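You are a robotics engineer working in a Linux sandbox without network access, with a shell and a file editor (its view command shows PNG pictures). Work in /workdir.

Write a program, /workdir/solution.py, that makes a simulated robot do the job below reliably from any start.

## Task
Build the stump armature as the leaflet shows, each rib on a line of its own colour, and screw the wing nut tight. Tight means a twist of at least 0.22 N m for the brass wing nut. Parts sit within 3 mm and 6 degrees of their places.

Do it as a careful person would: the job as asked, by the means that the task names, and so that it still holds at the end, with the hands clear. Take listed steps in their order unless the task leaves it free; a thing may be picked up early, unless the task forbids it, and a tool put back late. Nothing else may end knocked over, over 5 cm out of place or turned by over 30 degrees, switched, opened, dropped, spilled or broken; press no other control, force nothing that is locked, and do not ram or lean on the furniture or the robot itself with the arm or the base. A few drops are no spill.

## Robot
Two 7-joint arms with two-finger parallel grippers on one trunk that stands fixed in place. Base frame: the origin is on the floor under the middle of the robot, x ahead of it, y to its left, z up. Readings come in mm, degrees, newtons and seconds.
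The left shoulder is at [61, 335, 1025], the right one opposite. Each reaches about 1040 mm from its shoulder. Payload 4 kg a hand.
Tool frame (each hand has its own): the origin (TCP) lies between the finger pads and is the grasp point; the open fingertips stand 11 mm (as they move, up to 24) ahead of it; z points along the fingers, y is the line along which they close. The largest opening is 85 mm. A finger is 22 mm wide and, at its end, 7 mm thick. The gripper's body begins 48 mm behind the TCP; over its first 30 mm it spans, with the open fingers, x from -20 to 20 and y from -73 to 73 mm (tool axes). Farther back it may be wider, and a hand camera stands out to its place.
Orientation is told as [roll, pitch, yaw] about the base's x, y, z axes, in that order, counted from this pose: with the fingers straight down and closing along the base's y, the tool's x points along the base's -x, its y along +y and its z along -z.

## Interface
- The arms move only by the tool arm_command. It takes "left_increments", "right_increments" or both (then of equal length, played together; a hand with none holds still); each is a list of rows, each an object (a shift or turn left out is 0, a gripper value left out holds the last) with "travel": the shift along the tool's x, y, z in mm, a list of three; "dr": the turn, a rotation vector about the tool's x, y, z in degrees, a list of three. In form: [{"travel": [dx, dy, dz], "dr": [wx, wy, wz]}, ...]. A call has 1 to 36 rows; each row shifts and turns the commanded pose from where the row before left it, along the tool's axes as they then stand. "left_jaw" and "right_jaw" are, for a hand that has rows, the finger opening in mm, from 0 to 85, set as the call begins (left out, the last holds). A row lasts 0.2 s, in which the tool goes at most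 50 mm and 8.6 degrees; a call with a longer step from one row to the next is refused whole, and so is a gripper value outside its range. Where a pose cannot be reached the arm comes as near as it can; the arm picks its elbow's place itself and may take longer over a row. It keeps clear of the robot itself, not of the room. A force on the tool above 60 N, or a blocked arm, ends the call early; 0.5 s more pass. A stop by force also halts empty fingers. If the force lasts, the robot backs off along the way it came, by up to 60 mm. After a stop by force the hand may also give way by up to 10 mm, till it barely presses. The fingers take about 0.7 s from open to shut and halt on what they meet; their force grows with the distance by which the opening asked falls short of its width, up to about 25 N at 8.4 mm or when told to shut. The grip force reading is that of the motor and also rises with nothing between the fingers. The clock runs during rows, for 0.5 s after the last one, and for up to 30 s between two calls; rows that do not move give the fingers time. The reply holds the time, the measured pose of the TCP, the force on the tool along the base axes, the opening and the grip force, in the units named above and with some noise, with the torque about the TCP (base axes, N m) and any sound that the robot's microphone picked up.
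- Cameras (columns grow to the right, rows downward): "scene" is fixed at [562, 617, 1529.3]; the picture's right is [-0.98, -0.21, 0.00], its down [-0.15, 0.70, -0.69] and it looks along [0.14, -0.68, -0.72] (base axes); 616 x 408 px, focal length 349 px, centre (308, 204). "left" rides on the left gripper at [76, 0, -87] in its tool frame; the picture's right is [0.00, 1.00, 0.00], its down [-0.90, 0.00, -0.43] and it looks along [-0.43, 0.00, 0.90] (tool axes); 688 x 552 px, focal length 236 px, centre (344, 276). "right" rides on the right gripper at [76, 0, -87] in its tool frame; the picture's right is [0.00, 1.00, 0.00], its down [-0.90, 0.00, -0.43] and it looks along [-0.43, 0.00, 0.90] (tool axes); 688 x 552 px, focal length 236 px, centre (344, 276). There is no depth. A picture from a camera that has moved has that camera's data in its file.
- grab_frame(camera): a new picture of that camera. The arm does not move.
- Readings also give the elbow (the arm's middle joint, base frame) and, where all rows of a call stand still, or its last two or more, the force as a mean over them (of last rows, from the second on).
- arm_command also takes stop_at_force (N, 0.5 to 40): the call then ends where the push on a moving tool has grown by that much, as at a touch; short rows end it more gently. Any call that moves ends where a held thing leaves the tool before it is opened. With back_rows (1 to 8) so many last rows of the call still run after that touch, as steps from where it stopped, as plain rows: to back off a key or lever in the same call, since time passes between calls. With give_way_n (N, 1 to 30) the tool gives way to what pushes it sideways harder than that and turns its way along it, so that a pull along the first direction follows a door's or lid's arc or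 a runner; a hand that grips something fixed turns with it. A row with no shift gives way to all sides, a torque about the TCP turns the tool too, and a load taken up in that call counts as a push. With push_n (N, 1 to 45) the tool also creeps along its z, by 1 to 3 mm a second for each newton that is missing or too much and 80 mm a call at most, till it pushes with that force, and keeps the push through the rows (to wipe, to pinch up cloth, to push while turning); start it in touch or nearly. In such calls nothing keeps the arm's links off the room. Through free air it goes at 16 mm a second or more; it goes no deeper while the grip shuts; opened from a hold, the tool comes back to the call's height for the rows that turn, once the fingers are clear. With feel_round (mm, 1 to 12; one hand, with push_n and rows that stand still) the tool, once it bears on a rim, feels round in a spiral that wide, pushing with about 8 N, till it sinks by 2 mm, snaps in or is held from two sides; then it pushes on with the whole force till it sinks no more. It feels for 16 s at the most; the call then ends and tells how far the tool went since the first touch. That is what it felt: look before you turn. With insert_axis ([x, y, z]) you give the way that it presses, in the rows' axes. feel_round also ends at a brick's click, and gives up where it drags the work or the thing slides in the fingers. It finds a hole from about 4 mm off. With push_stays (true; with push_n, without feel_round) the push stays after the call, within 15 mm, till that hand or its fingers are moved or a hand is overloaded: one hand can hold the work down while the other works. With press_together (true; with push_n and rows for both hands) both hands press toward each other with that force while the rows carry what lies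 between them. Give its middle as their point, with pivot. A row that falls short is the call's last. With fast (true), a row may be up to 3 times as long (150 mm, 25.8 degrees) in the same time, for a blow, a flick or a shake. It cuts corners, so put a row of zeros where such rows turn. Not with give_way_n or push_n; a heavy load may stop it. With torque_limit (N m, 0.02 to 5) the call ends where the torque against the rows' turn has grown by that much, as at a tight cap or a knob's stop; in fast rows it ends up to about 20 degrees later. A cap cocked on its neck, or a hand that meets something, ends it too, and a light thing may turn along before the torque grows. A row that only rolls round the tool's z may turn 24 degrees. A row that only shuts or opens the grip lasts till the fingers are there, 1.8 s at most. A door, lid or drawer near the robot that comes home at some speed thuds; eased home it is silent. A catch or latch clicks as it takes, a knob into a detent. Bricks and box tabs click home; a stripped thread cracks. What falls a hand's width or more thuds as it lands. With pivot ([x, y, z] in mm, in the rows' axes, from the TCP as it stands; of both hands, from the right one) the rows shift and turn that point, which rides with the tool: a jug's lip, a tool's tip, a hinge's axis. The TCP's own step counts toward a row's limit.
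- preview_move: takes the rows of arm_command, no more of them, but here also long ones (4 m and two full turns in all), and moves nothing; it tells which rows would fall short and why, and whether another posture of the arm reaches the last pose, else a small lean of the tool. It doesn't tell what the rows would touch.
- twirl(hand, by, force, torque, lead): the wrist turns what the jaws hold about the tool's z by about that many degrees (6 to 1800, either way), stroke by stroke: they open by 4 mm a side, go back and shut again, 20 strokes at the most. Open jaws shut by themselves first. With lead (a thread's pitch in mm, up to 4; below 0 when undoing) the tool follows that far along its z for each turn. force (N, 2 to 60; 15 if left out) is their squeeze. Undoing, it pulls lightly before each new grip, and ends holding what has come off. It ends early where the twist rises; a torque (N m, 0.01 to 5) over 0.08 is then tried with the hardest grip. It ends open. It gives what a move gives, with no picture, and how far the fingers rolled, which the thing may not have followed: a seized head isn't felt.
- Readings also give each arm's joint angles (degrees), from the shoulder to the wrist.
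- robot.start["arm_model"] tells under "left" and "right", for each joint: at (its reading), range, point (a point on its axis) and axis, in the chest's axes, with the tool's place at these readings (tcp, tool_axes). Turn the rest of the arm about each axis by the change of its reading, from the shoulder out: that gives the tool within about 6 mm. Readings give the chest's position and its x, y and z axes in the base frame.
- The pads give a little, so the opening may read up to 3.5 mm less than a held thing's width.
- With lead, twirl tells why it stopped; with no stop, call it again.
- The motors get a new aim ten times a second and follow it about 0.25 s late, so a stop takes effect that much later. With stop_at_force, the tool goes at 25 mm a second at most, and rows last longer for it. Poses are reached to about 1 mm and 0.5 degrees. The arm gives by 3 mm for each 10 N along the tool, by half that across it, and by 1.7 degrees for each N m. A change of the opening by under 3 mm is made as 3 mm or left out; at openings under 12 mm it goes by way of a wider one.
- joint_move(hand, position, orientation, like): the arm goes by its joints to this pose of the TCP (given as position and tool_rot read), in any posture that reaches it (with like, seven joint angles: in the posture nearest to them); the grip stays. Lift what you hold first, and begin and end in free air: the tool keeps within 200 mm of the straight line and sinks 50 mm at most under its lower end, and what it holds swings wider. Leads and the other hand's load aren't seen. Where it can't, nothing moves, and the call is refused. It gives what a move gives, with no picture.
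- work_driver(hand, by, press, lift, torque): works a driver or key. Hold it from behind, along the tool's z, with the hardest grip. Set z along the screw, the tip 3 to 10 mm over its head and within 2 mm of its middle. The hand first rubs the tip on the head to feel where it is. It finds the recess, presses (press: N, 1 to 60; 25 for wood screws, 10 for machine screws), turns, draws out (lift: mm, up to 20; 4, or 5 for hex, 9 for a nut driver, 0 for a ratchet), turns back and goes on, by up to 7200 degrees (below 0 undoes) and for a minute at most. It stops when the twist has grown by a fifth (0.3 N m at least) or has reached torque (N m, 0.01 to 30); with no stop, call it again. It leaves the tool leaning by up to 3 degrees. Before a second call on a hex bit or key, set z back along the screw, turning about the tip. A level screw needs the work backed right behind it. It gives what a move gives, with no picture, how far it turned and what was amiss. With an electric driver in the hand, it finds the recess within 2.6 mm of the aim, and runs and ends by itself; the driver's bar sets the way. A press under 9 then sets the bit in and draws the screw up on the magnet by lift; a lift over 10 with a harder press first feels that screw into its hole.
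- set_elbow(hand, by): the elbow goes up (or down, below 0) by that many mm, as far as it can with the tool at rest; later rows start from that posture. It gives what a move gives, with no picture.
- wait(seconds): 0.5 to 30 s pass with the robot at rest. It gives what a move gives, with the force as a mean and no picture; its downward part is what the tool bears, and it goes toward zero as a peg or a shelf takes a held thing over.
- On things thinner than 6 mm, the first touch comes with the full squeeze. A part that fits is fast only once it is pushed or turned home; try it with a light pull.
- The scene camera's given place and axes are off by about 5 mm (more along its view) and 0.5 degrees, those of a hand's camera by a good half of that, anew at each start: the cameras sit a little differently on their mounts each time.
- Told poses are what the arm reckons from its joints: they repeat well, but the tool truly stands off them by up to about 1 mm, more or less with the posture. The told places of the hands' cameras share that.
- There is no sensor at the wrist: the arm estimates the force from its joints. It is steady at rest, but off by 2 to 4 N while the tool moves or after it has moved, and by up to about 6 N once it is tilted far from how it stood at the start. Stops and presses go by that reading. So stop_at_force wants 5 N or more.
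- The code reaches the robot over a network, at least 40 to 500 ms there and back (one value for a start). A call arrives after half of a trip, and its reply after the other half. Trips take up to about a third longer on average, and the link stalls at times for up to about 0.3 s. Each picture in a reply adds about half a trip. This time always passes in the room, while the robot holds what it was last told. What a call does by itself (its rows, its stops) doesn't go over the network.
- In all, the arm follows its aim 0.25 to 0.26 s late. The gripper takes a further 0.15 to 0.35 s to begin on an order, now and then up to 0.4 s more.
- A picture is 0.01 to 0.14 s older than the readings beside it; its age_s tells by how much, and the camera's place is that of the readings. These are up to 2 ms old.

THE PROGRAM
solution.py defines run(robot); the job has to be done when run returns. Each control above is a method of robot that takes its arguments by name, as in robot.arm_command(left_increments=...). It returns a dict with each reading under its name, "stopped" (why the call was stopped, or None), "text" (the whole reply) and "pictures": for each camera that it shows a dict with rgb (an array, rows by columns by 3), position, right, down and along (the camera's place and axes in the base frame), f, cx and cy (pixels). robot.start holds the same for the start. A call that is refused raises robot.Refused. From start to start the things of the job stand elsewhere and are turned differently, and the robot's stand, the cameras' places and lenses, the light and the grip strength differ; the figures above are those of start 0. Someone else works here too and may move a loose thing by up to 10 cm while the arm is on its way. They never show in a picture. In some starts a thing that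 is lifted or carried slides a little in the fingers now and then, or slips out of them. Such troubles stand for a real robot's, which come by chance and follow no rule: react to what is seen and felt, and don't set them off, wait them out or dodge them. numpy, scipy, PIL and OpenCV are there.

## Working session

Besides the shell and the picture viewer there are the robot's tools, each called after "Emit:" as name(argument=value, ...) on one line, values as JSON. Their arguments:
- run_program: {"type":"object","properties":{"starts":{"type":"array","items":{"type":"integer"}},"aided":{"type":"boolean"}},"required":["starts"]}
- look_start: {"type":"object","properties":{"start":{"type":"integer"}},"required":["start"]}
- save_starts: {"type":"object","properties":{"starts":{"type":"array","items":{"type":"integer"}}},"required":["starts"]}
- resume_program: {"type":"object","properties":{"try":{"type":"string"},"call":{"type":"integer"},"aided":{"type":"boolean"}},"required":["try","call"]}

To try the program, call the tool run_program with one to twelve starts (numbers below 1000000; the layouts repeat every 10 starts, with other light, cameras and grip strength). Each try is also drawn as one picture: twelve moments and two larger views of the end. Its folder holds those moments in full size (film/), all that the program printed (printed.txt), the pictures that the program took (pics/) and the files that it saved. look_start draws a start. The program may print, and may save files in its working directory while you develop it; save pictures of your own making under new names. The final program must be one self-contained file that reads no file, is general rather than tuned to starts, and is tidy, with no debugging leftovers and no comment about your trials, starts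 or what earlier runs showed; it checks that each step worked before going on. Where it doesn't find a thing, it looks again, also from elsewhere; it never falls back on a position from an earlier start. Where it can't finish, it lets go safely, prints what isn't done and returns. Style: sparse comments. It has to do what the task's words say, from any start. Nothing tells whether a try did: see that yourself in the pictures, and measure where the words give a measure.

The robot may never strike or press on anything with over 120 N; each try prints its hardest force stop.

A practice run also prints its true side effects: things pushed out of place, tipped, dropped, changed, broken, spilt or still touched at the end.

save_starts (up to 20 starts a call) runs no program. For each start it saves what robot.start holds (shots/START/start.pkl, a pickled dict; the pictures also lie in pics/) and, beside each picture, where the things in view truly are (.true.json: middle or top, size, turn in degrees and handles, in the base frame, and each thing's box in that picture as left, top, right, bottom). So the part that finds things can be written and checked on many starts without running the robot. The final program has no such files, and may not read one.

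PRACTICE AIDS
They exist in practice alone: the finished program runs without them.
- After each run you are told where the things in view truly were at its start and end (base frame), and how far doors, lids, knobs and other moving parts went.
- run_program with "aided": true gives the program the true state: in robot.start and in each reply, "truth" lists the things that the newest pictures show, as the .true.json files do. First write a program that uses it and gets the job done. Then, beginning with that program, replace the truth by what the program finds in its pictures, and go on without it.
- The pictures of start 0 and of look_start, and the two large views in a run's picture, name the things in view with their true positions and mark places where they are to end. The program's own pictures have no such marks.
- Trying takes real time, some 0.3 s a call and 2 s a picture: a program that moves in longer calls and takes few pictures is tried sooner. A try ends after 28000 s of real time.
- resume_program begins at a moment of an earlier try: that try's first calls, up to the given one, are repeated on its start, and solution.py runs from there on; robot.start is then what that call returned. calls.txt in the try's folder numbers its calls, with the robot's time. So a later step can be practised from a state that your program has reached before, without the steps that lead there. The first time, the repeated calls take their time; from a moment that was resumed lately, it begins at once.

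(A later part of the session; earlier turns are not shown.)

View /workdir/v/a.jpg

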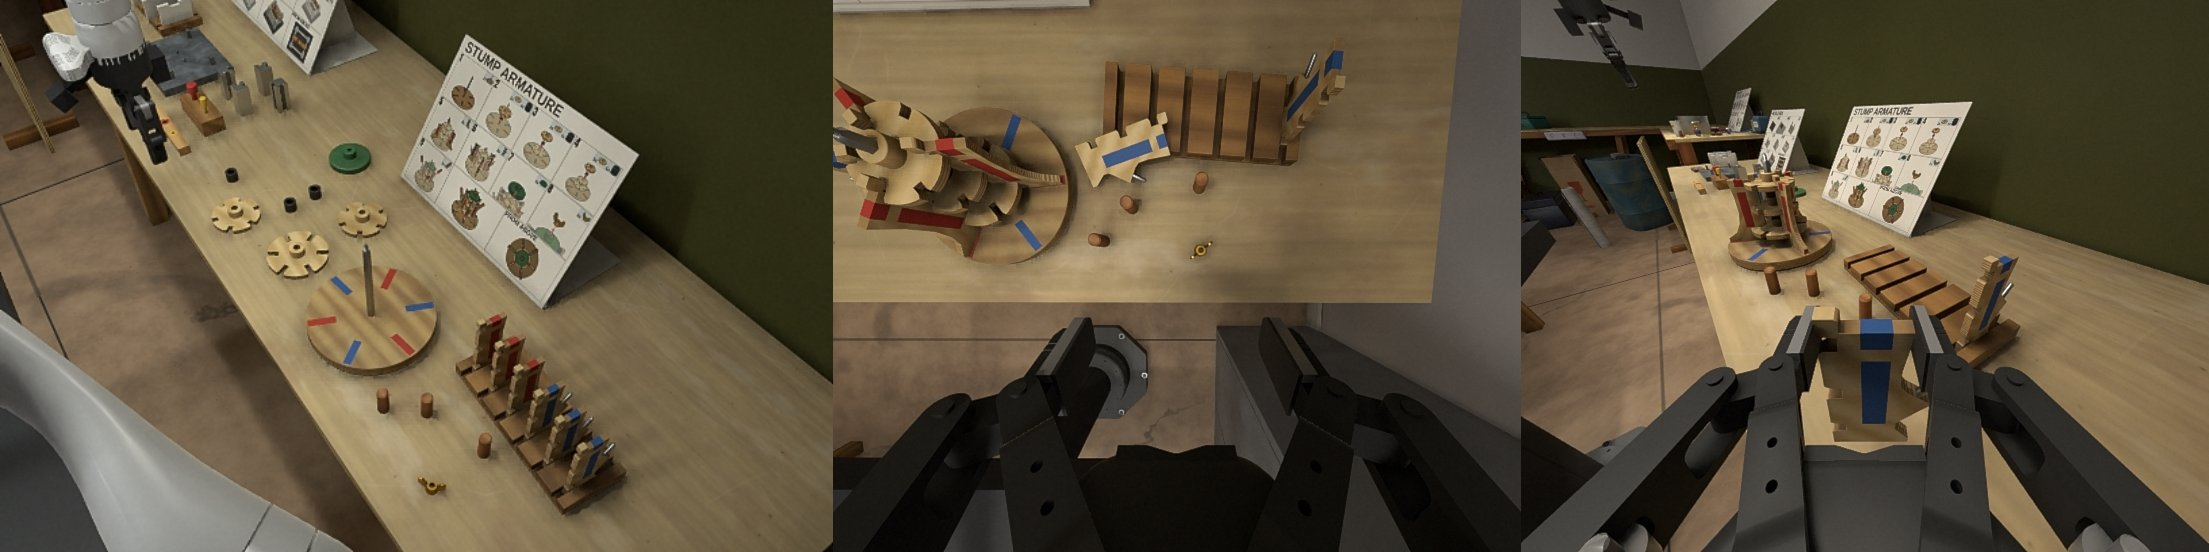

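```bash
cd /workdir; wc -l src/*.py; cat src/a_head.py src/b_arm.py src/c_view.py
```

```text
   84 src/a_head.py
  209 src/b_arm.py
  101 src/c_view.py
  225 src/d_shape.py
  234 src/e_find.py
  692 src/j_job.py
   41 src/z_dev.py
 1586 total
from contextlib import suppress
from copy import copy
from functools import cached_property
from itertools import product

import cv2
import numpy as np
from scipy import ndimage
from scipy.spatial import cKDTree
from scipy.spatial.transform import Rotation as Rot

TABLE = 740.0
RACK = 746.0
DECK = 764.0
TIP = 929.0
UP = np.array([0.0, 0.0, 1.0])
FLIP = np.diag([-1.0, 1.0, -1.0])


class Failed(Exception):
    """The job cannot be finished."""


    """A step went wrong and has to be tried anew."""


def rot(axis, deg):
    c, s = np.cos(np.radians(deg)), np.sin(np.radians(deg))
    return np.array({'x': [[1, 0, 0], [0, c, -s], [0, s, c]],
                     'y': [[c, 0, s], [0, 1, 0], [-s, 0, c]],
                     'z': [[c, -s, 0], [s, c, 0], [0, 0, 1]]}[axis], float)


def spin(v):
    return Rot.from_rotvec(v, degrees=True).as_matrix()


def unspin(R):
    return Rot.from_matrix(R).as_rotvec(degrees=True)


def wrap(a, period=360.0):
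    return (a + period / 2) % period - period / 2


def norm(v):
    return float(np.linalg.norm(v))


def unit(v):
    return np.asarray(v, float) / max(norm(v), 1e-9)


def way(az):
    return np.array([np.cos(np.radians(az)), np.sin(np.radians(az)), 0.0])


def azimuth(v):
    return float(np.degrees(np.arctan2(v[1], v[0])))


def at(p, z):
    return np.array([p[0], p[1], z], float)


def grid(xs, ys, zs):
    return np.stack(np.meshgrid(xs, ys, zs), -1).reshape(-1, 3).astype(float)


def pointing(axis):
    """Axes with z along this one and x level."""
    x = unit(np.cross(UP, axis) + [1e-6, 0, 0])
    return np.array([x, np.cross(axis, x), axis]).T


def tool(az, tilt):
    """Tool axes with the camera towards az and the fingers tilted from straight down that way."""
    return rot('z', az) @ rot('y', -tilt) @ np.diag([1.0, -1.0, -1.0])


def tip_reach(opening):
    return float(np.interp(opening, [12, 25, 40, 60, 85], [23.5, 23.2, 21.7, 18.0, 10.5]))

# ---------------------------------------------------------------- arms

class Arm:
    LIMITS = np.array([175, 126, 175, 145, 175, 117, 175.0])
    UPPER, FORE, HAND = 420.8, 314.3, 309.5

    def __init__(self, robot, side):
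        self.robot, self.side = robot, side
        self.sign = 1 if side == 'left' else -1
        self.shoulder = np.array([60.0, 331.0 * self.sign, 1025.0])
        self.mount, self.wood = np.zeros(6), None
        self.held = self.taken = self.lost = None
        self.read(robot.start)
        self.aim, self.aim_R = self.p, self.R
        C, M = camera_pose((robot.start['pictures'].get(side) or robot.grab_frame(camera=side)['pictures'][side]))
        self.camera = self.R.T @ (C - self.p), self.R.T @ M

    def read(self, reply):
        s = self.side
        self.reply = reply
        self.p = np.array(reply[s + '_position'], float)
        self.R = Rot.from_euler('xyz', reply[s + '_tool_rot'], degrees=True).as_matrix() @ FLIP
        self.force = np.array(reply[s + '_wrist_force'], float)
        self.twist = reply[s + '_torque'][2]
        self.width = reply[s + '_gripper_width']
        self.joints = np.array(reply[s + '_joint angles'], float)
        self.stopped = reply['stopped']

    def check_hold(self):
        if self.held and self.width < 1:
            self.lose(self.held.on(self), 'slipped out')

    def lose(self, thing, how):
        self.held, self.lost = None, thing
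        raise Again(f'the {thing.kind.name} {how}')

    def facing(self, p):
        return azimuth(np.asarray(p) - self.shoulder)

    def bearing(self, az, p):
        """An azimuth at p, unwrapped to the range through which the wrist can turn."""
        middle = self.facing(p) + 10 * self.sign
        return middle + wrap(az - middle)

    def eased(self, p, R):
        """The pose, leaning towards the shoulder by as much as the reach asks."""
        leans = (spin(a * way(self.facing(p) - 90)) @ R for a in range(0, 45, 3))
        return p, next((Q for Q in leans if norm(p - self.HAND * Q[:, 2] - self.shoulder) < 712), R)

    def holding(self, thing):
        """The pose of the hand that puts what it holds there."""
        R = thing.R @ self.held.R.T
        return thing.p - R @ self.held.p, R

    def postures(self, p, R):
        """Elbow-up joint angles for a pose, each with a cost that grows near the limits of the arm."""
        wrist = p - self.HAND * R[:, 2]
        a, b, d = self.UPPER, self.FORE, norm(wrist - self.shoulder)
        if not 250 < d < 728:
            return []
        n = (wrist - self.shoulder) / d
        up = unit(UP - n * n[2])
        along = (a * a - b * b + d * d) / (2 * d)
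        found = []
        for swivel in range(-60, 61, 15):
            out = up * np.cos(np.radians(swivel)) + np.cross(n, up) * np.sin(np.radians(swivel))
            u = (n * along + np.sqrt(a * a - along ** 2) * out) / a
            q1, q2 = azimuth(u), np.degrees(np.arccos(u[2]))
            A = rot('z', q1) @ rot('y', q2)
            g = A.T @ (n * d - u * a) / b
            q3, q4 = azimuth(g), np.degrees(np.arccos(g[2]))
            M = (A @ rot('z', q3) @ rot('y', q4)).T @ R @ np.diag([-1.0, -1.0, 1.0])
            q5, q6, q7 = azimuth(M[:, 2]), np.degrees(np.arccos(M[2, 2])), azimuth([-M[2, 0], M[2, 1]])
            for w in ((q5, q6, q7), (wrap(q5 + 180), -q6, wrap(q7 + 180))):
                q = np.array([-q1, q2, q3, q4, *w]) * [self.sign, 1, self.sign, 1, self.sign, 1, self.sign]
                cramp = np.sum(np.maximum(0, 20 - self.LIMITS + abs(q)) ** 2) / 60 + max(0, d - 700) ** 2 / 150
                if self.side == 'right':
                    cramp += min(30, max(0, 25 - q[5])) ** 2 / 60
                found.append((abs(swivel) / 30 + abs(q[4]) / 90 + cramp, q))
        return found

    def strain(self, p, R):
        return min((cost for cost, _ in self.postures(p, R)), default=1e3)

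    def jump(self, p, R):
        rpy = Rot.from_matrix(R @ FLIP).as_euler('xyz', degrees=True).tolist()
        for _, like in sorted(self.postures(p, R), key=lambda c: c[0] + abs(c[1] - self.joints).sum() / 500)[:4]:
            if norm(self.p - p) < 4 and abs(like - self.joints).max() < 35:
                return
            try:
                self.read(self.robot.joint_move(hand=self.side, position=p.tolist(), orientation=rpy,
                                                like=like.tolist()))
            except self.robot.Refused:
                log('REFUSED', p, self.joints, like)  #DEV
                continue
            self.aim, self.aim_R = (self.p, self.R) if self.stopped else (p, R)
            trace(self, 'jump', p, R)  #DEV
            return self.check_hold()
        self.go((p, R))

    def between(self, p0, R0, p1, R1, step, turn):
        """Poses along a straight line; the wrist turns the way that keeps its last joint in range."""
        az0, az1 = (self.bearing(azimuth(R[:, 0] + np.cross(UP, R[:, 1])), p) for p, R in ((p0, R0), (p1, R1)))
        off = az0 - self.facing(p0)
        if p0 is self.aim and abs(off) > 140 and off * self.sign * self.joints[6] > 0:
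            az0 -= 360 * np.sign(off)
        d_az = wrap(az1 - az0) if abs(wrap(az1 - az0)) < 25 else az1 - az0
        rest0 = rot('z', -az0) @ R0
        lean = unspin(rot('z', -az1) @ R1 @ rest0.T)
        n = int(max(1, np.ceil(norm(p1 - p0) / step), np.ceil((abs(d_az) + norm(lean)) / turn)))
        return [(p0 + (p1 - p0) * k, rot('z', az0 + d_az * k) @ spin(lean * k) @ rest0)
                for k in np.arange(1, n + 1) / n]

    def play(self, poses, jaw=None, **options):
        for i in range(0, len(poses), 36):
            rows = []
            for p, R in poses[i:i + 36]:
                rows.append({'travel': (self.aim_R.T @ (p - self.aim)).tolist(),
                             'dr': unspin(self.aim_R.T @ R).tolist()})
                self.aim, self.aim_R = p, R
            call = {self.side + '_increments': rows, **options}
            if jaw is not None and i == 0:
                call[self.side + '_jaw'] = float(jaw)
            self.read(self.robot.arm_command(**call))
            if self.stopped or options.keys() & {'push_n', 'give_way_n'}:
                self.aim, self.aim_R = self.p, self.R
                break
        trace(self, 'play', *poses[-1], options)  #DEV
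        self.check_hold()
        return not self.stopped

    def go(self, *stops, jaw=None, step=40.0, turn=8.0, **options):
        """Move through stops, each a position or a (position, axes) pair; False if something stopped the arm."""
        poses, p0, R0 = [], self.aim, self.aim_R
        for stop in stops:
            p1, R1 = stop if isinstance(stop, tuple) else (stop, R0)
            p1 = np.array(p1, float)
            poses += self.between(p0, R0, p1, R1, step, turn)
            p0, R0 = p1, R1
        done = self.play(poses, jaw, **options)
        if done and not options and norm(self.p - self.aim) < 12:
            trust = 0.5 if norm(self.p - self.aim) < 1.5 else 0.85
            self.aim = self.aim + trust * (self.p - self.aim)
            self.aim_R = spin(trust * unspin(self.R @ self.aim_R.T)) @ self.aim_R
        return done

    def travel(self, p, R, over=990.0, jaw=None):
        """Up to the height over, across, and down."""
        stops = [self.eased(at(self.aim, over), self.aim_R)] * int(self.aim[2] < over - 5)
        stops += [self.eased(at(p, over), R)] * int(p[2] < over - 5)
        return self.go(*stops * (norm(at(p - self.aim, 0)) > 25), (p, R), jaw=jaw)

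    def probe(self, p, force, fine=12.0):
        """Go straight towards p, slowly at the end, and stop at a touch; True if there was one."""
        R, near = self.aim_R, p + min(fine, norm(self.aim - p)) * unit(self.aim - p)
        poses = self.between(self.aim, R, near, R, 40, 8) + self.between(near, R, p, R, 2.5, 8)
        return not self.play(poses, stop_at_force=force)

    def feel(self, axis, push, wide):
        """Feel round for a hole along an axis, and push into it."""
        self.play([(self.aim, self.aim_R)] * 3, push_n=push, feel_round=wide, insert_axis=(self.R.T @ axis).tolist())

    def roll(self, by, step, jaw=None, sink=0.0, rest=0, **options):
        """Turn about the fingers' line, once they have had the time to reach a new opening."""
        shares = [0] * 4 * (jaw is not None) + [*np.linspace(0, 1, int(np.ceil(abs(by) / step)) + 1)[1:]] + [1] * rest
        return self.play([(self.aim - k * sink * UP, self.aim_R @ rot('z', k * by)) for k in shares], jaw, **options)

    def settle(self, p, R, within=0.6):
        for _ in range(3):
            if norm(self.p - p) < within and norm(unspin(self.R @ R.T)) < 0.6:
                break
            self.go((p, R))

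    def grip(self, opening):
        if opening:
            self.held = None
        self.play([(self.aim, self.aim_R)], opening)

    def look(self):
        pic = self.robot.grab_frame(camera=self.side)['pictures'][self.side]
        C, M = camera_pose(pic)
        self.R = spin(unspin(M @ self.camera[1].T))
        self.p = C - self.R @ self.camera[0]
        view = View(pic, self)
        keep(view, self)  #DEV
        return view


def hand_boxes(opening):
    tip, y = tip_reach(opening), opening / 2
    return np.array([(-11, 11, y, y + 7, tip - 9, tip), (-11, 11, y, y + 11, tip - 36, tip - 9),
                     (-20, 20, y - 6, y + 13, -80, tip - 37), (-14, 14, y, y + 33, -80, tip - 43),
                     (-38, 38, 0, 45, -130, -72), (-52, 86, 0, 20, -126, -82), (-46, 46, 0, 46, -330, -126)])


def clearance(p, R, opening, points):
    """The least distance of the hand at a pose from the points."""
    boxes, q = hand_boxes(opening), (points - p) @ R
    q[:, 1] = abs(q[:, 1])
    outside = np.maximum(0, np.maximum(boxes[:, None, ::2] - q, q - boxes[:, None, 1::2]))
    return float(np.sqrt((outside ** 2).sum(2).min(initial=1e4)))


def headroom(p, R, opening):
    """The heights of the fingertips and of the rest of the hand over the table."""
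    ends = hand_boxes(opening).reshape(-1, 3, 2) * np.array([R[2, 0], -abs(R[2, 1]), R[2, 2]])[:, None]
    heights = p[2] - TABLE + ends.min(2).sum(1)
    return heights[:2].min(), heights[2:].min()

# ---------------------------------------------------------------- pictures

def lookup(image, uv, outside=0.0):
    flat = np.asarray(uv, np.float32).reshape(-1, 2)
    n = len(flat)
    grid = np.pad(flat, ((0, -n % 512 or 512), (0, 0))).reshape(-1, 512, 2)
    found = cv2.remap(image, grid, None, cv2.INTER_LINEAR, borderValue=(outside,) * 3)
    return found.reshape(-1, *image.shape[2:])[:n].reshape(np.shape(uv)[:-1] + image.shape[2:])


def camera_pose(pic):
    return np.array(pic['position'], float), np.array([pic[k] for k in ('right', 'down', 'along')], float).T


class View:
    """A picture of a hand camera; colours are taken relative to the table's."""

    def __init__(self, pic, arm):
        self.p, self.R, self.width = arm.p, arm.R, arm.width
        self.f, self.mid = pic['f'], np.array([pic['cx'], pic['cy']]) - 0.5
        self.told = camera_pose(pic)
        self.remount(arm.mount)
        rgb = cv2.GaussianBlur(np.asarray(pic['rgb'], np.float32), (0, 0), 0.7)
        self.free = self.past_hand(rgb.shape[:2])
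        if arm.wood is None:
            uv = self.project(np.mgrid[540:820:8, -500:400:8, TABLE:TABLE + 1].reshape(3, -1).T)
            arm.wood = np.median(lookup(rgb, uv)[lookup(self.free, uv) > 0.9], axis=0)
        rgb = rgb / arm.wood
        self.rgb = rgb / np.percentile(rgb[::4, ::4, 1][self.free[::4, ::4] > 0], 70).astype(np.float32)
        r, g, b = np.log(cv2.GaussianBlur(self.rgb, (0, 0), 0.6) + 0.06).transpose(2, 0, 1)
        self.warm, self.cool, self.light = r - g, b - g, g

    @cached_property
    def steep(self):
        """How much of an edge lies at or next to each pixel, for eight ways across it."""
        level = cv2.blur(self.rgb.mean(2), (7, 7)) + 0.4
        gx, gy = (cv2.Sobel(self.rgb, cv2.CV_32F, *d, scale=1 / 8) for d in ((1, 0), (0, 1)))
        xx, xy, yy = ((a * b).sum(2) for a, b in ((gx, gx), (gx, gy), (gy, gy)))
        strength = np.sqrt(xx + yy) / level
        strength = np.clip((strength - 0.02) / 0.06, 0, 1) ** 0.7 * np.minimum(1, strength / cv2.dilate(strength + 1e-6, np.ones((5, 5)))) ** 2
        angle = np.arctan2(2 * xy, xx - yy)
        return np.array([cv2.dilate(strength * np.maximum(0, np.cos(angle - k * np.pi / 4)), np.ones((2, 2)))
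                         for k in range(8)])

    @cached_property
    def tints(self):
        warm, cool = self.warm, self.cool
        dim = cv2.morphologyEx(self.light, cv2.MORPH_CLOSE, np.ones((61, 61))) - self.light
        brass = (-cool - 0.25 - np.maximum(warm - 0.05, 0)) / 0.1
        signs = {'red': (warm - 0.3) / 0.15,
                 'blue': np.minimum(cool - 0.3, -warm * 1.5 - 0.1) / 0.15,
                 'green': np.minimum(-warm - 0.25, 0.5 - cool) / 0.15,
                 'grey': np.minimum((dim - 0.3) / 0.3, (0.25 - abs(warm)) / 0.1),
                 'brown': np.minimum(np.minimum(warm - 0.06, 0.5 - warm) / 0.06, 1.5 - brass),
                 'brass': brass,
                 'pale': np.minimum(0.2 - abs(warm), 0.25 - abs(cool)) / 0.08}
        return {name: np.clip(sign, 0, 1) for name, sign in signs.items()}

    def past(self, clouds):
        """The same view with each of these clouds of points, and what lies behind it, blanked out."""
        view = copy(self)
        view.free = self.free.copy()
        for cloud in clouds:
            uv = np.clip(self.project(cloud), -2000, 2000)
            cv2.fillConvexPoly(view.free, cv2.convexHull(np.round(uv).astype(np.int32)), 0)
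        view.free = cv2.erode(view.free, np.ones((5, 5)))
        return view

    def remount(self, mount):
        self.C = self.told[0] + self.R @ mount[:3]
        self.M = spin(self.R @ mount[3:]) @ self.told[1]

    def project(self, P):
        q = (np.asarray(P, float) - self.C) @ self.M
        return self.mid + self.f * q[..., :2] / np.maximum(q[..., 2:], 1e-3)

    def ray(self, uv):
        q = (np.asarray(uv, float) - self.mid) / self.f
        return np.concatenate([q, np.ones_like(q[..., :1])], -1) @ self.M.T

    def hit(self, uv, z):
        d = self.ray(uv)
        return self.C + d * (z - self.C[2]) / np.minimum(d[..., 2:], -1e-3)

    def past_hand(self, shape):
        free = np.ones(shape, np.float32)
        free[int(self.mid[1] + 0.8 * self.f):] = free[:2] = free[:, :2] = free[:, -2:] = 0
        tip, y = tip_reach(self.width), self.width / 2
        parts = [[(38, 0, -75), (38, 45, -75), (18, 0, -48), (18, 30, -48), (-30, 0, -48), (-30, 45, -75)],
                 [(x, y + dy, tip + dz) for x in (-12, 12) for dy, dz in ((-1, 1), (9, 1), (-1, -40), (17, -40))],
                 [(x, v, z) for x in (-20, 20) for v, z in ((y, tip - 42), (y + 26, tip - 46), (8, -80), (70, -80))]]
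        for side in (1, -1):
            for part in parts:
                uv = self.project(self.p + np.array(part) * [1, side, 1] @ self.R.T)
                cv2.fillConvexPoly(free, cv2.convexHull(np.round(uv).astype(np.int32)), 0)
        return free

    def sees(self, P):
        return lookup(self.free, self.project(P)) > 0.9
```

```bash
cd /workdir; cat src/d_shape.py
```

```text
# ---------------------------------------------------------------- shapes and their fit to pictures

def ring(radius, sides=36, start=0.0):
    return np.array([radius * way(start + a)[:2] for a in np.arange(sides) * 360 / sides])


def prism(outline, low, high, origin=(0, 0, 0), axes=np.eye(3), hole=False, taper=0.0):
    return np.array(outline, float), low, high, np.array(origin, float), np.array(axes, float), hole, taper


class Shape:
    """A union of prisms (outlines run counterclockwise; a prism of no height is paint)."""

    def __init__(self, *prisms, pitch=2.5):
        rows = []
        for outline, low, high, origin, axes, hole, taper in prisms:
            corners = np.pad(outline, ((0, 0), (0, 1)))
            sides, rises = np.roll(corners, -1, 0) - corners, max(high - low, 1e-6) * UP - taper * corners
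            normals = np.array([unit(n) for n in np.cross(sides, rises)]) * (-1 if hole else 1)
            local = []
            for i, (corner, side, rise, normal) in enumerate(zip(corners, sides, rises, normals)):
                for z, size, face in ((high, 1 - taper, UP), (low, 1, -UP))[:1 + (high > low)]:
                    for k in self.spread(norm(side), pitch):
                        local.append([size * (corner + k * side) + z * UP, unit(side), face,
                                      normal if high > low else face, 0])
                if high > low and not hole:
                    for k in self.spread(high - low, pitch):
                        local.append([corner + low * UP + k * rise, unit(rise), normal, normals[i - 1],
                                      normal @ normals[i - 1] > 0.9])
            rows += [np.concatenate([origin + axes @ r[0], *(axes @ v for v in r[1:4]), r[4:]]) for r in local]
        self.points, self.tangents, self.n1, self.n2, smooth = np.split(np.array(rows), [3, 6, 9, 12], 1)
        self.smooth = smooth[:, 0] > 0
        self.middle = (self.points.min(0) + self.points.max(0)) / 2
        self.corner = np.floor(self.points.min(0)) - 2
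        cells = self.corner + np.moveaxis(np.indices((self.points.max(0) + 4 - self.corner).astype(int)), 0, -1)
        solid = np.zeros(cells.shape[:3], bool)
        for outline, low, high, origin, axes, hole, taper in prisms:
            q = (cells - origin) @ axes
            q[..., :2] /= 1 - taper * np.clip((q[..., 2:] - low) / max(high - low, 1), 0, 1)
            stencil = cv2.fillPoly(np.zeros((1200, 1200), np.uint8), [np.round(outline * 4 + 600).astype(np.int32)], 1)
            i = np.clip(np.round(q[..., :2] * 4 + 600).astype(int), 0, 1199)
            within = (stencil[i[..., 1], i[..., 0]] > 0) & (q[..., 2] >= low) & (q[..., 2] <= high) & (high > low)
            solid = solid & ~within if hole else solid | within
        self.solid = ndimage.binary_erosion(solid)
        self.body = np.random.default_rng(0).permutation(cells[self.solid])[:200]

    @staticmethod
    def spread(length, pitch):
        n = max(1, round(length / pitch))
        return (np.arange(n) + 0.5) / n

    def covers(self, P, eye):
        """Whether the shape lies between the points and the eye, all in its own frame."""
        d = (eye - P) / np.linalg.norm(eye - P, axis=1, keepdims=True)
        i = np.round(P[:, None] + d[:, None] * np.geomspace(1.5, 130, 36)[:, None] - self.corner).astype(int)
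        return self.solid[tuple(np.moveaxis(np.clip(i, 0, np.array(self.solid.shape) - 1), -1, 0))].any(1)

    def edges(self, view, p, R, masked=True):
        eye = (view.C - p) @ R
        a, b = (np.sum((eye - self.points) * n, 1) > 0 for n in (self.n1, self.n2))
        shown = np.flatnonzero(np.where(self.smooth, a ^ b, a | b))
        if masked:
            shown = shown[view.sees(p + self.points[shown] @ R.T)]
        shown = shown[~self.covers(self.points[shown], eye)]
        return self.points[shown], self.tangents[shown]


def across(view, P, T):
    """Where edge points lie in the picture, and the way across each edge there."""
    uv = view.project(P)
    t = view.project(P + 0.5 * T) - uv
    return uv, t[:, ::-1] * [1, -1] / (np.linalg.norm(t, axis=1, keepdims=True) + 1e-9)


def matches(view, P, T, reach):
    """The best edge within reach (pixels) of each point: its place, its normal and the trust in it."""
    uv, n = across(view, P, T)
    s = np.arange(-reach - 1, reach + 1.1, 0.5)
    line = uv[:, None] + n[:, None] * s[:, None]
    profile = sum(lookup(view.rgb, line + k * n[:, None, ::-1] * [1, -1]) for k in (-1, 0, 1)) / 3
    steep = np.linalg.norm(profile[:, 2:] - profile[:, :-2], axis=2) / (profile.mean((1, 2))[:, None] + 0.4)
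    a, b, c, s = steep[:, :-2], steep[:, 1:-1], steep[:, 2:], s[2:-2]
    worth = np.minimum(b, 0.1 + 0.3 * b) * ((b >= a) & (b > c)) * np.exp(-0.7 * (s / reach) ** 2)
    k = worth.argmax(1)
    a, b, c, worth = (v[np.arange(len(k)), k] for v in (a, b, c, worth))
    offset = s[k] + 0.25 * (a - c) / np.minimum(a - 2 * b + c, -1e-6) * (worth > 0)
    return uv + n * offset[:, None], n, np.clip((b - 0.02) / 0.04, 0, 1) * (worth > 0)


def pad_edges():
    inner, outer, corner, heel, face, tip = 44.05, 49.1, 7.7, -26.35, 42.7, 11.15
    ends = np.array([[(11, inner, heel), (11, inner, corner)], [(11, outer, 0), (11, outer, corner)],
                     [(11, inner, corner), (11, outer, corner)], [(11, inner, heel), (11, outer, heel)],
                     [(-11, face, -17), (-11, face, corner)], [(-11, face, tip), (11, face, tip)]])
    ends = np.concatenate([ends, ends * [1, -1, 1]])
    return np.array([(a + k * (b - a), unit(b - a)) for a, b in ends for k in np.linspace(0.2, 0.8, 8)]).swapaxes(0, 1)


def fit(shape, views, p, R, slack, reaches=(5, 3, 2, 2), frame=np.eye(3), arm=None, pads=False):
    """Move a pose onto the edges in the views; slack bounds its shifts and turns along the frame's axes.

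    With an arm, the mount of its camera is found as well. Returns the pose and the share of edges met.
    """
    slack = np.concatenate([slack, [6, 6, 10, 0.6, 0.6, 0.6] if arm else np.zeros(6)])
    axes = np.flatnonzero(slack)
    x = np.concatenate([np.zeros(6), arm.mount if arm else np.zeros(6)])

    def pose(x):
        for view in views if arm else ():
            view.remount(x[6:])
        return p + frame @ x[:3], spin(frame @ x[3:6]) @ R

    def misses(x):
        q, Q = pose(x)
        return np.concatenate([np.sum((v.project(P if fixed else q + P @ Q.T) - uv) * n, 1)
                               for v, fixed, P, uv, n, _ in found])

    for reach in reaches:
        q, Q = pose(x)
        seen = [(v, *shape.edges(v, q, Q)) for v in views]
        found = [(v, False, P, *matches(v, q + P @ Q.T, T @ Q.T, reach)) for v, P, T in seen if len(P) > 4]
        if not found:
            return p, R, 0.0
        for v in views if pads else ():
            P, T = pad_edges() @ v.R.T
            found.append((v, True, v.p + P, *matches(v, v.p + P, T, reach)))
        trust = np.concatenate([f[-1] for f in found])
        e = misses(x)
        J = np.array([(misses(x + 0.05 * np.eye(12)[i]) - e) / 0.05 for i in axes]).T.reshape(len(e), -1)
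        step, prior = np.zeros(len(axes)), 16 / slack[axes] ** 2
        for scale in (0.6 * reach, 0.4 * reach, 0.25 * reach, 0.25 * reach):
            w = trust / (1 + ((e + J @ step) / scale) ** 2)
            step = -np.linalg.solve(J.T @ (J * w[:, None]) + np.diag(prior), J.T @ (w * e) + prior * x[axes])
        x[axes] += step
    if arm:
        arm.mount = x[6:]
    return *pose(x), float(np.mean(trust * (abs(misses(x)) < 1.2)))


def scan(view, shape, poses, area, tints, keep=6):
    """The likeliest places in an area (x0, x1, y0, y1) for a shape in any of the poses (height, axes).

    Each of the tints is a map of a colour, with the points of the shape that bear that colour.
    """
    size = np.array(view.free.shape[::-1]) - 1
    tints = [(tint * view.free, P[::len(P) // 24 + 1]) for tint, P in tints]

    def pixels(places, P):
        uv = view.project(places[:, None] + P)
        return tuple(np.clip(np.round(uv), 0, size).astype(int).transpose(2, 0, 1)[::-1])

    hits = []
    xs, ys = (np.linspace(a, b, int(np.ceil((b - a) / 70)) + 1) for a, b in (area[:2], area[2:]))
    for (x0, x1), (y0, y1), (z, R) in product(zip(xs, xs[1:]), zip(ys, ys[1:]), poses):
        middle = np.array([(x0 + x1) / 2, (y0 + y1) / 2, z])
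        depth = (middle + R @ shape.middle - view.C) @ view.M[:, 2]
        v, u = pixels(grid((x0, x1), (y0, y1), [z]), tints[0][1] @ R.T)
        if depth < 60 or tints[0][0][v.min():v.max(), u.min():u.max()].sum() < 10:
            continue
        cell = 2.0 * max(depth, 100) / view.f
        places = grid(np.arange(x0, x1, cell), np.arange(y0, y1, cell), [z])
        colour = np.ones(len(places))
        for tint, P in tints:
            where = pixels(places, P @ R.T)
            colour *= tint[where].sum(1) / np.maximum(view.free[where].sum(1), 0.5 * len(P))
        places, colour = places[colour > 0.25], colour[colour > 0.25]
        if not len(places):
            continue
        P, T = shape.edges(view, places.mean(0), R, masked=False)
        some = np.random.default_rng(0).permutation(len(P))[:90]
        n = across(view, places.mean(0) + P[some] @ R.T, T[some] @ R.T)[1]
        where = pixels(places, P[some] @ R.T)
        steep = view.steep[(np.round(np.arctan2(n[:, 1], n[:, 0]) * 8 / np.pi).astype(int) % 8, *where)]
        score = colour * (steep * view.free[where]).sum(1) / np.maximum(view.free[where].sum(1), 0.7 * len(some))
        for _ in range(2):
            k = score.argmax()
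            hits.append((score[k], places[k], R))
            score = score * (np.linalg.norm(places - places[k], axis=1) > 14)
    best = []
    for score, p, R in sorted(hits, key=lambda hit: -hit[0]):
        if len(best) < keep and all(norm(p + R @ shape.middle - q - Q @ shape.middle) > 14 for _, q, Q in best):
            best.append((score, p, R))
    return best


def slotted(radius):
    mouth = np.sqrt(radius ** 2 - 49)
    side = [(34, 4.9), (mouth - 3.5, 4.9), (mouth, 7)]
    gap = np.degrees(np.arcsin(7 / radius))
    tooth = [(x, -y) for x, y in side[::-1]] + side + [radius * way(a)[:2] for a in np.linspace(gap, 60 - gap, 9)[1:-1]]
    outline = np.concatenate([np.array(tooth) @ rot('z', a)[:2, :2].T for a in range(0, 360, 60)])
    return Shape(prism(outline, 0, 8.5), prism(ring(13.5), 8.5, 24), prism(ring(7.2, 6, 30), 0, 24, hole=True))


def box(x0, x1, y0, y1):
    return [(x0, y0), (x1, y0), (x1, y1), (x0, y1)]


def rib(outer, *extras):
    """The origin is the foot of the inner edge; x runs outward."""
    notch = [(0, 11.7), (2.3, 9.7), (10, 9.7), (10, -0.7), (2.3, -0.7), (0, -2.7)]
    outline = [(0, 0), *outer, (45, 104), (48, 122), (11, 122), (11, 131), (0, 131)]
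    outline += [(u, h + level) for level in (108, 64, 20) for u, h in notch]
    paint = [prism(box(-8, 8, low, high), 4.5, 4.5, (30, 0, 0), rot('z', a) @ ON_EDGE)
             for a in (0, 180) for low, high in ((30, 100), (110, 122))]
    return Shape(prism(outline, -4.5, 4.5, axes=ON_EDGE), prism(box(22, 38, -4.5, 4.5), 122, 122), *paint, *extras)


ON_EDGE = rot('x', 90)
PIN_FOOT, PIN_AXES = np.array([58, 0, 61.3]), rot('y', 40)
RED = rib([(78, 0), (78, 10), (60, 22), (50, 38), (45, 58)])
BLUE = rib([(56, 0), (55.5, 8), (45, 22), (45, 30), (66, 54.6), (50, 68), (45, 76)],
           prism(ring(2.5, 16), 0, 19.6, PIN_FOOT, PIN_AXES))
WING = [(8.5, 1), (21, 9), (21.5, 17), (17, 22.5), (12, 20), (7, 10)]
NUT = Shape(prism(ring(9.3, 24), 0, 10, taper=0.21), prism(ring(4, 16), 0, 10, hole=True),
            *(prism(WING, -1.8, 1.8, axes=rot('z', a) @ ON_EDGE) for a in (0, 180)), pitch=1.5)
LINES = Shape(*(prism(box(58.2, 104.85, -6.35, 6.35), 0, 0, axes=rot('z', a)) for a in range(0, 360, 60)))
ROD = Shape(prism(ring(6.9, 6, 30), 0, 145), prism(ring(3, 16), 145, 164))
LARGE, SMALL = slotted(56), slotted(46)
SPACER = Shape(prism(ring(12), 0, 20), prism(ring(7.65, 24), 0, 20, hole=True))
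CAP = Shape(prism(ring(42.9, 48), 0, 12.5), prism(ring(13.4), 12.5, 28.5), prism(ring(3.9, 12), 0, 28.5, hole=True))
STUB = Shape(prism(ring(9.4, 24), 0, 45))
FLAT = np.array([15, 15, 0, 0, 0, 15.0])
```

```bash
cd /workdir; cat src/e_find.py
```

```text
# ---------------------------------------------------------------- finding things

class Kind:
    """A sort of part.

    count: how many there are; span: its width in the grip; period: the turn after which it looks the same; floor: the height on it that the
    fingers stay above; paint: the points that bear its tint; marks: those of them seen from above; halo: points
    beside it without that tint; rests: the ways it can lie; holds: where it can be gripped to be stood up.
    """

    def __init__(self, name, count, shape, tint, span, period=None, floor=0.0, paint=None, marks=None, halo=None,
                 sure=1.15, rests=(), holds=()):
        self.count = count
        self.name, self.shape, self.tint, self.span, self.period, self.floor = name, shape, tint, span, period, floor
        self.paint = shape.body if paint is None else paint
        self.marks = self.paint if marks is None else marks
        self.halo, self.sure, self.rests, self.holds = halo, sure, rests, holds


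class Thing:
    def __init__(self, kind, p, R):
        self.kind, self.p, self.R = kind, p, R
        self.stray = False

    @property
    def yaw(self):
        return azimuth(self.R[:, 0])

    @property
    def middle(self):
        return self.p + self.R @ self.kind.shape.middle

    @property
    def cloud(self):
        return self.p + np.concatenate([self.kind.shape.points[::3], self.kind.shape.body]) @ self.R.T

    @property
    def paint(self):
        return self.p + self.kind.paint @ self.R.T

    @property
    def lean(self):
        return float(np.degrees(np.arccos(np.clip(self.R[2, 2], -1, 1))))

    def turned(self, R):
        """The same thing with other axes about the same middle."""
        return Thing(self.kind, self.middle - R @ self.kind.shape.middle, R)

    def on(self, carrier):
        """This thing, given in the frame of something that carries it, in the robot's frame."""
        return Thing(self.kind, carrier.p + carrier.R @ self.p, carrier.R @ self.R)

    def within(self, carrier):
        return Thing(self.kind, carrier.R.T @ (self.p - carrier.p), carrier.R.T @ self.R)


class Group:
    """Things that make one body, to be fitted like a shape; those not shown only hide the others."""

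    def __init__(self, things, shown=None):
        self.things, self.shown = things, [things[i] for i in shown] if shown else things

    def edges(self, view, p, R):
        eye, points, tangents = (view.C - p) @ R, [], []
        for thing in self.shown:
            P, T = thing.kind.shape.edges(view, p + R @ thing.p, R @ thing.R)
            points.append(thing.p + P @ thing.R.T)
            tangents.append(T @ thing.R.T)
        P, T = np.concatenate(points), np.concatenate(tangents)
        for thing in self.things:
            shown = ~thing.kind.shape.covers((P - thing.p) @ thing.R, (eye - thing.p) @ thing.R)
            P, T = P[shown], T[shown]
        return P, T


def around(p, reach):
    return p[0] - reach, p[0] + reach, p[1] - reach, p[1] + reach


def refine(view, kind, p, R, slack, frame=np.eye(3), reaches=(4, 3, 2, 2)):
    """The best fit near a pose, begun from several turns of the thing about its own axis."""
    turns = {60: range(-30, 30, 10), 180: (-20, -10, 0, 10, 20), 360: (-4, 0, 4)}.get(kind.period, [0])
    axis = kind.shape.middle * [1, 1, 0]
    fits = [fit(kind.shape, [view], p + R @ (axis - rot('z', a) @ axis), R @ rot('z', a), slack, reaches, frame)
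            for a in turns]
    return max(fits, key=lambda f: f[2])


def spot(view, kind, area, z, yaws=None):
    """The things of a kind that stand in an area, the surest first."""
    poses = [(z, rot('z', a)) for a in yaws or range(0, kind.period or 1, 10)]
    tints = [(view.tints[kind.tint], kind.marks)]
    if kind.halo is not None:
        tints.append((1 - view.tints[kind.tint], kind.halo))
    found = []
    for score, p, R in scan(view, kind.shape, poses, area, tints):
        if score > 0.15:
            p, R, met = refine(view, kind, p, R, [15, 15, 0, 0, 0, 15 if kind.period else 0])
            log('spot', kind.name, p, azimuth(R[:, 0]), score, met)  #DEV
            if score + met > kind.sure:
                found.append((score + met, Thing(kind, p, R)))
    return [thing for _, thing in sorted(found, key=lambda f: -f[0])]


def colour(views, tint, P, blur=0.0):
    """The share of each set of points that falls on a tint, over all the views."""
    hit = seen = 0
    for view in views:
        uv, shade = view.project(P), view.tints[tint] * view.free
        hit += lookup(cv2.GaussianBlur(shade, (0, 0), blur) if blur else shade, uv).mean(-1)
        seen += lookup(view.free, uv).mean(-1)
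    return hit / np.maximum(seen, 0.6 * len(views))


def glimpse(views, kind, area):
    """Rough poses, the likeliest first, of things of a kind that stand or lie in an area."""
    turns = [rot('z', a) for a in range(0, kind.period or 1, 10)]
    turns += [rot('z', a) @ rest for rest in kind.rests for a in range(0, 360, 12)]
    poses = [(TABLE + z - (kind.shape.points @ R.T)[:, 2].min(), R) for R in turns for z in (0, 22)]
    hits = [hit for v in views for hit in scan(v, kind.shape, poses, area, [(v.tints[kind.tint], kind.paint)], 3)]
    best = []
    for score, p, R in sorted(hits, key=lambda hit: -hit[0]):
        thing = Thing(kind, p, R)
        if score > 0.1 and all(norm(thing.middle - other.middle) > 25 for other in best):
            log('glimpse', kind.name, thing.middle, thing.lean, score)  #DEV
            best.append(thing)
    return best[:4]


def pin_down(views, rough):
    """The pose of a thing that may lie any way near a rough one, and how sure it is."""
    kind, random = rough.kind, np.random.default_rng(0)
    paint, centre = random.permutation(kind.paint)[:40], kind.paint.mean(0)
    R, c, score = Rot.random(900, random_state=0).as_matrix(), np.tile(rough.paint.mean(0), (900, 1)), np.zeros(900)
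    for step in np.geomspace(14, 1, 50):
        Q, d = spin(random.normal(0, step, c.shape)) @ R, c + random.normal(0, step * 0.7, c.shape)
        P = d[:, None] + (paint - centre) @ Q.transpose(0, 2, 1)
        new = colour(views, kind.tint, P, 1.5) * (P[..., 2].min(1) > TABLE - 2)
        better = new > score
        R[better], c[better], score[better] = Q[better], d[better], new[better]
    ranked, seeds = np.argsort(-score)[:400], []
    for i in ranked:
        if len(seeds) < 20 and all(R[i][:, 2] @ Q[:, 2] < 0.95 for _, Q in seeds):
            seeds.append((c[i], R[i]))
    if (kind.period or 0) > 60:
        seeds = [(p, Q @ rot('x', flip) @ rot('z', roll)) for p, Q in seeds[:720 // kind.period]
                 for flip in (0, 180) for roll in range(0, kind.period, 30)] + seeds
    seeds += [(rough.paint.mean(0) + z * UP, spin(tilt * way(a)) @ rough.R)
              for tilt, z in ((0, 0), (12, 4), (24, 10)) for a in range(0, 360, 60 if tilt else 360)]

    def fitted(c, R, reaches):
        body = Group([Thing(kind, -centre, np.eye(3))])
        c, R, met = fit(body, views, c, R, [20, 20, 20, 25, 25, 25 * bool(kind.period)], reaches, R)
        thing = Thing(kind, c - R @ centre, R)
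        sunk = max(0, TABLE - 2 - thing.cloud[:, 2].min())
        return met + 0.5 * colour(views, kind.tint, thing.paint) - 0.05 * sunk, c, R

    fits = sorted((fitted(c, R, (7, 4, 3)) for c, R in seeds), key=lambda f: -f[0])
    sure, c, R = max((fitted(c, R, (4, 3, 2, 2)) for _, c, R in fits[:8]), key=lambda f: f[0])
    return sure, tidied(views, Thing(kind, c - R @ centre, R))


def bore_up(views, stub):
    """Whether the bored end of a stub shows where its top was taken to be."""
    votes, rim, bore = 0.0, *(np.pad(ring(r, 8), ((0, 0), (0, 1))) @ stub.R.T for r in (6.8, 1.2))
    for view, (z, sign) in product(views, ((45, 1), (0, -1))):
        end = stub.p + z * stub.R[:, 2]
        square = sign * stub.R[:, 2] @ unit(view.C - end)
        if square > 0.2 and view.sees(end):
            shade = np.median(lookup(view.light, view.project(end + rim))) - lookup(view.light, view.project(end + bore)).min()
            log('bore', sign, square, shade)  #DEV
            votes += sign * square * (shade - 0.2)
    return votes > 0


def tidied(views, thing):
    """The same pose with the right end of the thing as its top, and quite upright if it stands on something."""
    kind, R = thing.kind, thing.R
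    if kind is SPACERS and thing.lean > 90 or kind is STUBS and bore_up(views, thing):
        R = R @ rot('x', 180)
    thing = thing.turned(R if kind.period else pointing(R[:, 2]))
    z = min((TABLE, RACK, DECK) if kind in RIBS else (TABLE, DECK), key=lambda z: abs(z - thing.p[2]))
    if thing.lean < (2 if kind in RIBS else 6) and abs(thing.p[2] - z) < 3:
        return Thing(kind, at(thing.p, z), rot('z', thing.yaw))
    return thing


def spot_rack(view, area):
    """The ribs in their rack, where all are turned alike."""
    def row(yaw):
        return [(kind, *hit) for kind in RIBS
                for hit in scan(view, kind.shape, [(RACK, rot('z', yaw))], area, [(view.tints[kind.tint], BAND)], 3)]

    rows = sorted(map(row, range(0, 360, 10)), key=lambda hits: -sum(hit[1] for hit in hits))[:3]
    rows = [[(kind, score, *fit(kind.shape, [view], p, R, FLAT)) for kind, score, p, R in hits] for hits in rows]
    best = max(rows, key=lambda hits: sum(hit[1] + hit[4] for hit in hits))
    log('rack', *[(np.round(h[2]).tolist(), round(h[1] + h[4], 2)) for h in best])  #DEV
    return [Thing(kind, p, R) for kind, score, p, R, met in best if score + met > 0.9]


def spot_base(view):
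    marks = [np.array([r * way(a) for a in range(first, 360, 120) for r in (66, 76, 86, 96)]) for first in (0, 60)]
    tints = [(view.tints[name], P) for name, P in zip(('red', 'blue'), marks)]
    for _, p, R in scan(view, LINES, [(DECK, rot('z', a)) for a in range(0, 120, 5)], (560, 840, -280, 70), tints, 1):
        p, R, met = fit(LINES, [view], p, R, [30, 30, 8, 0, 0, 30], (6, 4, 3, 2))
        if met > 0.6:
            return p, R


def girth(heights, span):
    return [(z * UP, way(a), span) for z in heights for a in range(0, 180, 30)]


BAND = grid(range(25, 36, 2), [0], range(113, 122, 3))
STRIPE = grid(range(24, 37, 4), [0], [*range(32, 99, 6), 112, 116, 120])
RIB_HOLDS = [((22.5, 0, 90), way(0), 45), ((23.5, 0, 113), way(0), 47),
             ((30, 0, 108), way(90), 9), ((34, 0, 85), way(90), 9)]
SPACERS = Kind('spacer', 3, SPACER, 'grey', 24, rests=[ON_EDGE], holds=girth([12, 17], 24))
LARGE_DISC = Kind('large disc', 1, LARGE, 'pale', 25, 60, floor=8.5)
SMALL_DISC = Kind('small disc', 2, SMALL, 'pale', 25, 60, floor=8.5)
CROWN = Kind('cap', 1, CAP, 'green', 27, floor=14)
RIBS = RED_RIB, BLUE_RIB = [Kind(f'{tint} rib', 3, shape, tint, 9, 360, paint=STRIPE, marks=BAND,
                                 rests=[ON_EDGE, ON_EDGE.T], holds=RIB_HOLDS)
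                            for tint, shape in (('red', RED), ('blue', BLUE))]
WING_NUT = Kind('wing nut', 1, NUT, 'brass', 41.5, 180, sure=0.9, rests=[rot('x', 101)],
                holds=[(13 * UP, way(0), 41.5), (5 * UP, way(90), 17.5)])
STUBS = Kind('stub', 3, STUB, 'brown', 18.5, halo=np.pad(ring(19, 12), ((0, 0), (0, 1))), rests=[ON_EDGE],
             holds=girth([22, 32], 18.5))
BASE, POST = Kind('base', 1, LINES, None, 0), Kind('rod', 1, ROD, 'grey', 0)
STRIPES = [grid((58, 105), (-6, 6), [0]) @ rot('z', a).T for a in range(0, 360, 60)]
SLOT = grid(range(-14, 96, 6), range(-24, 25, 6), [19])
BOARD = np.array([r * way(a) for r in range(48, 109, 6) for a in range(0, 360, 3)])
```

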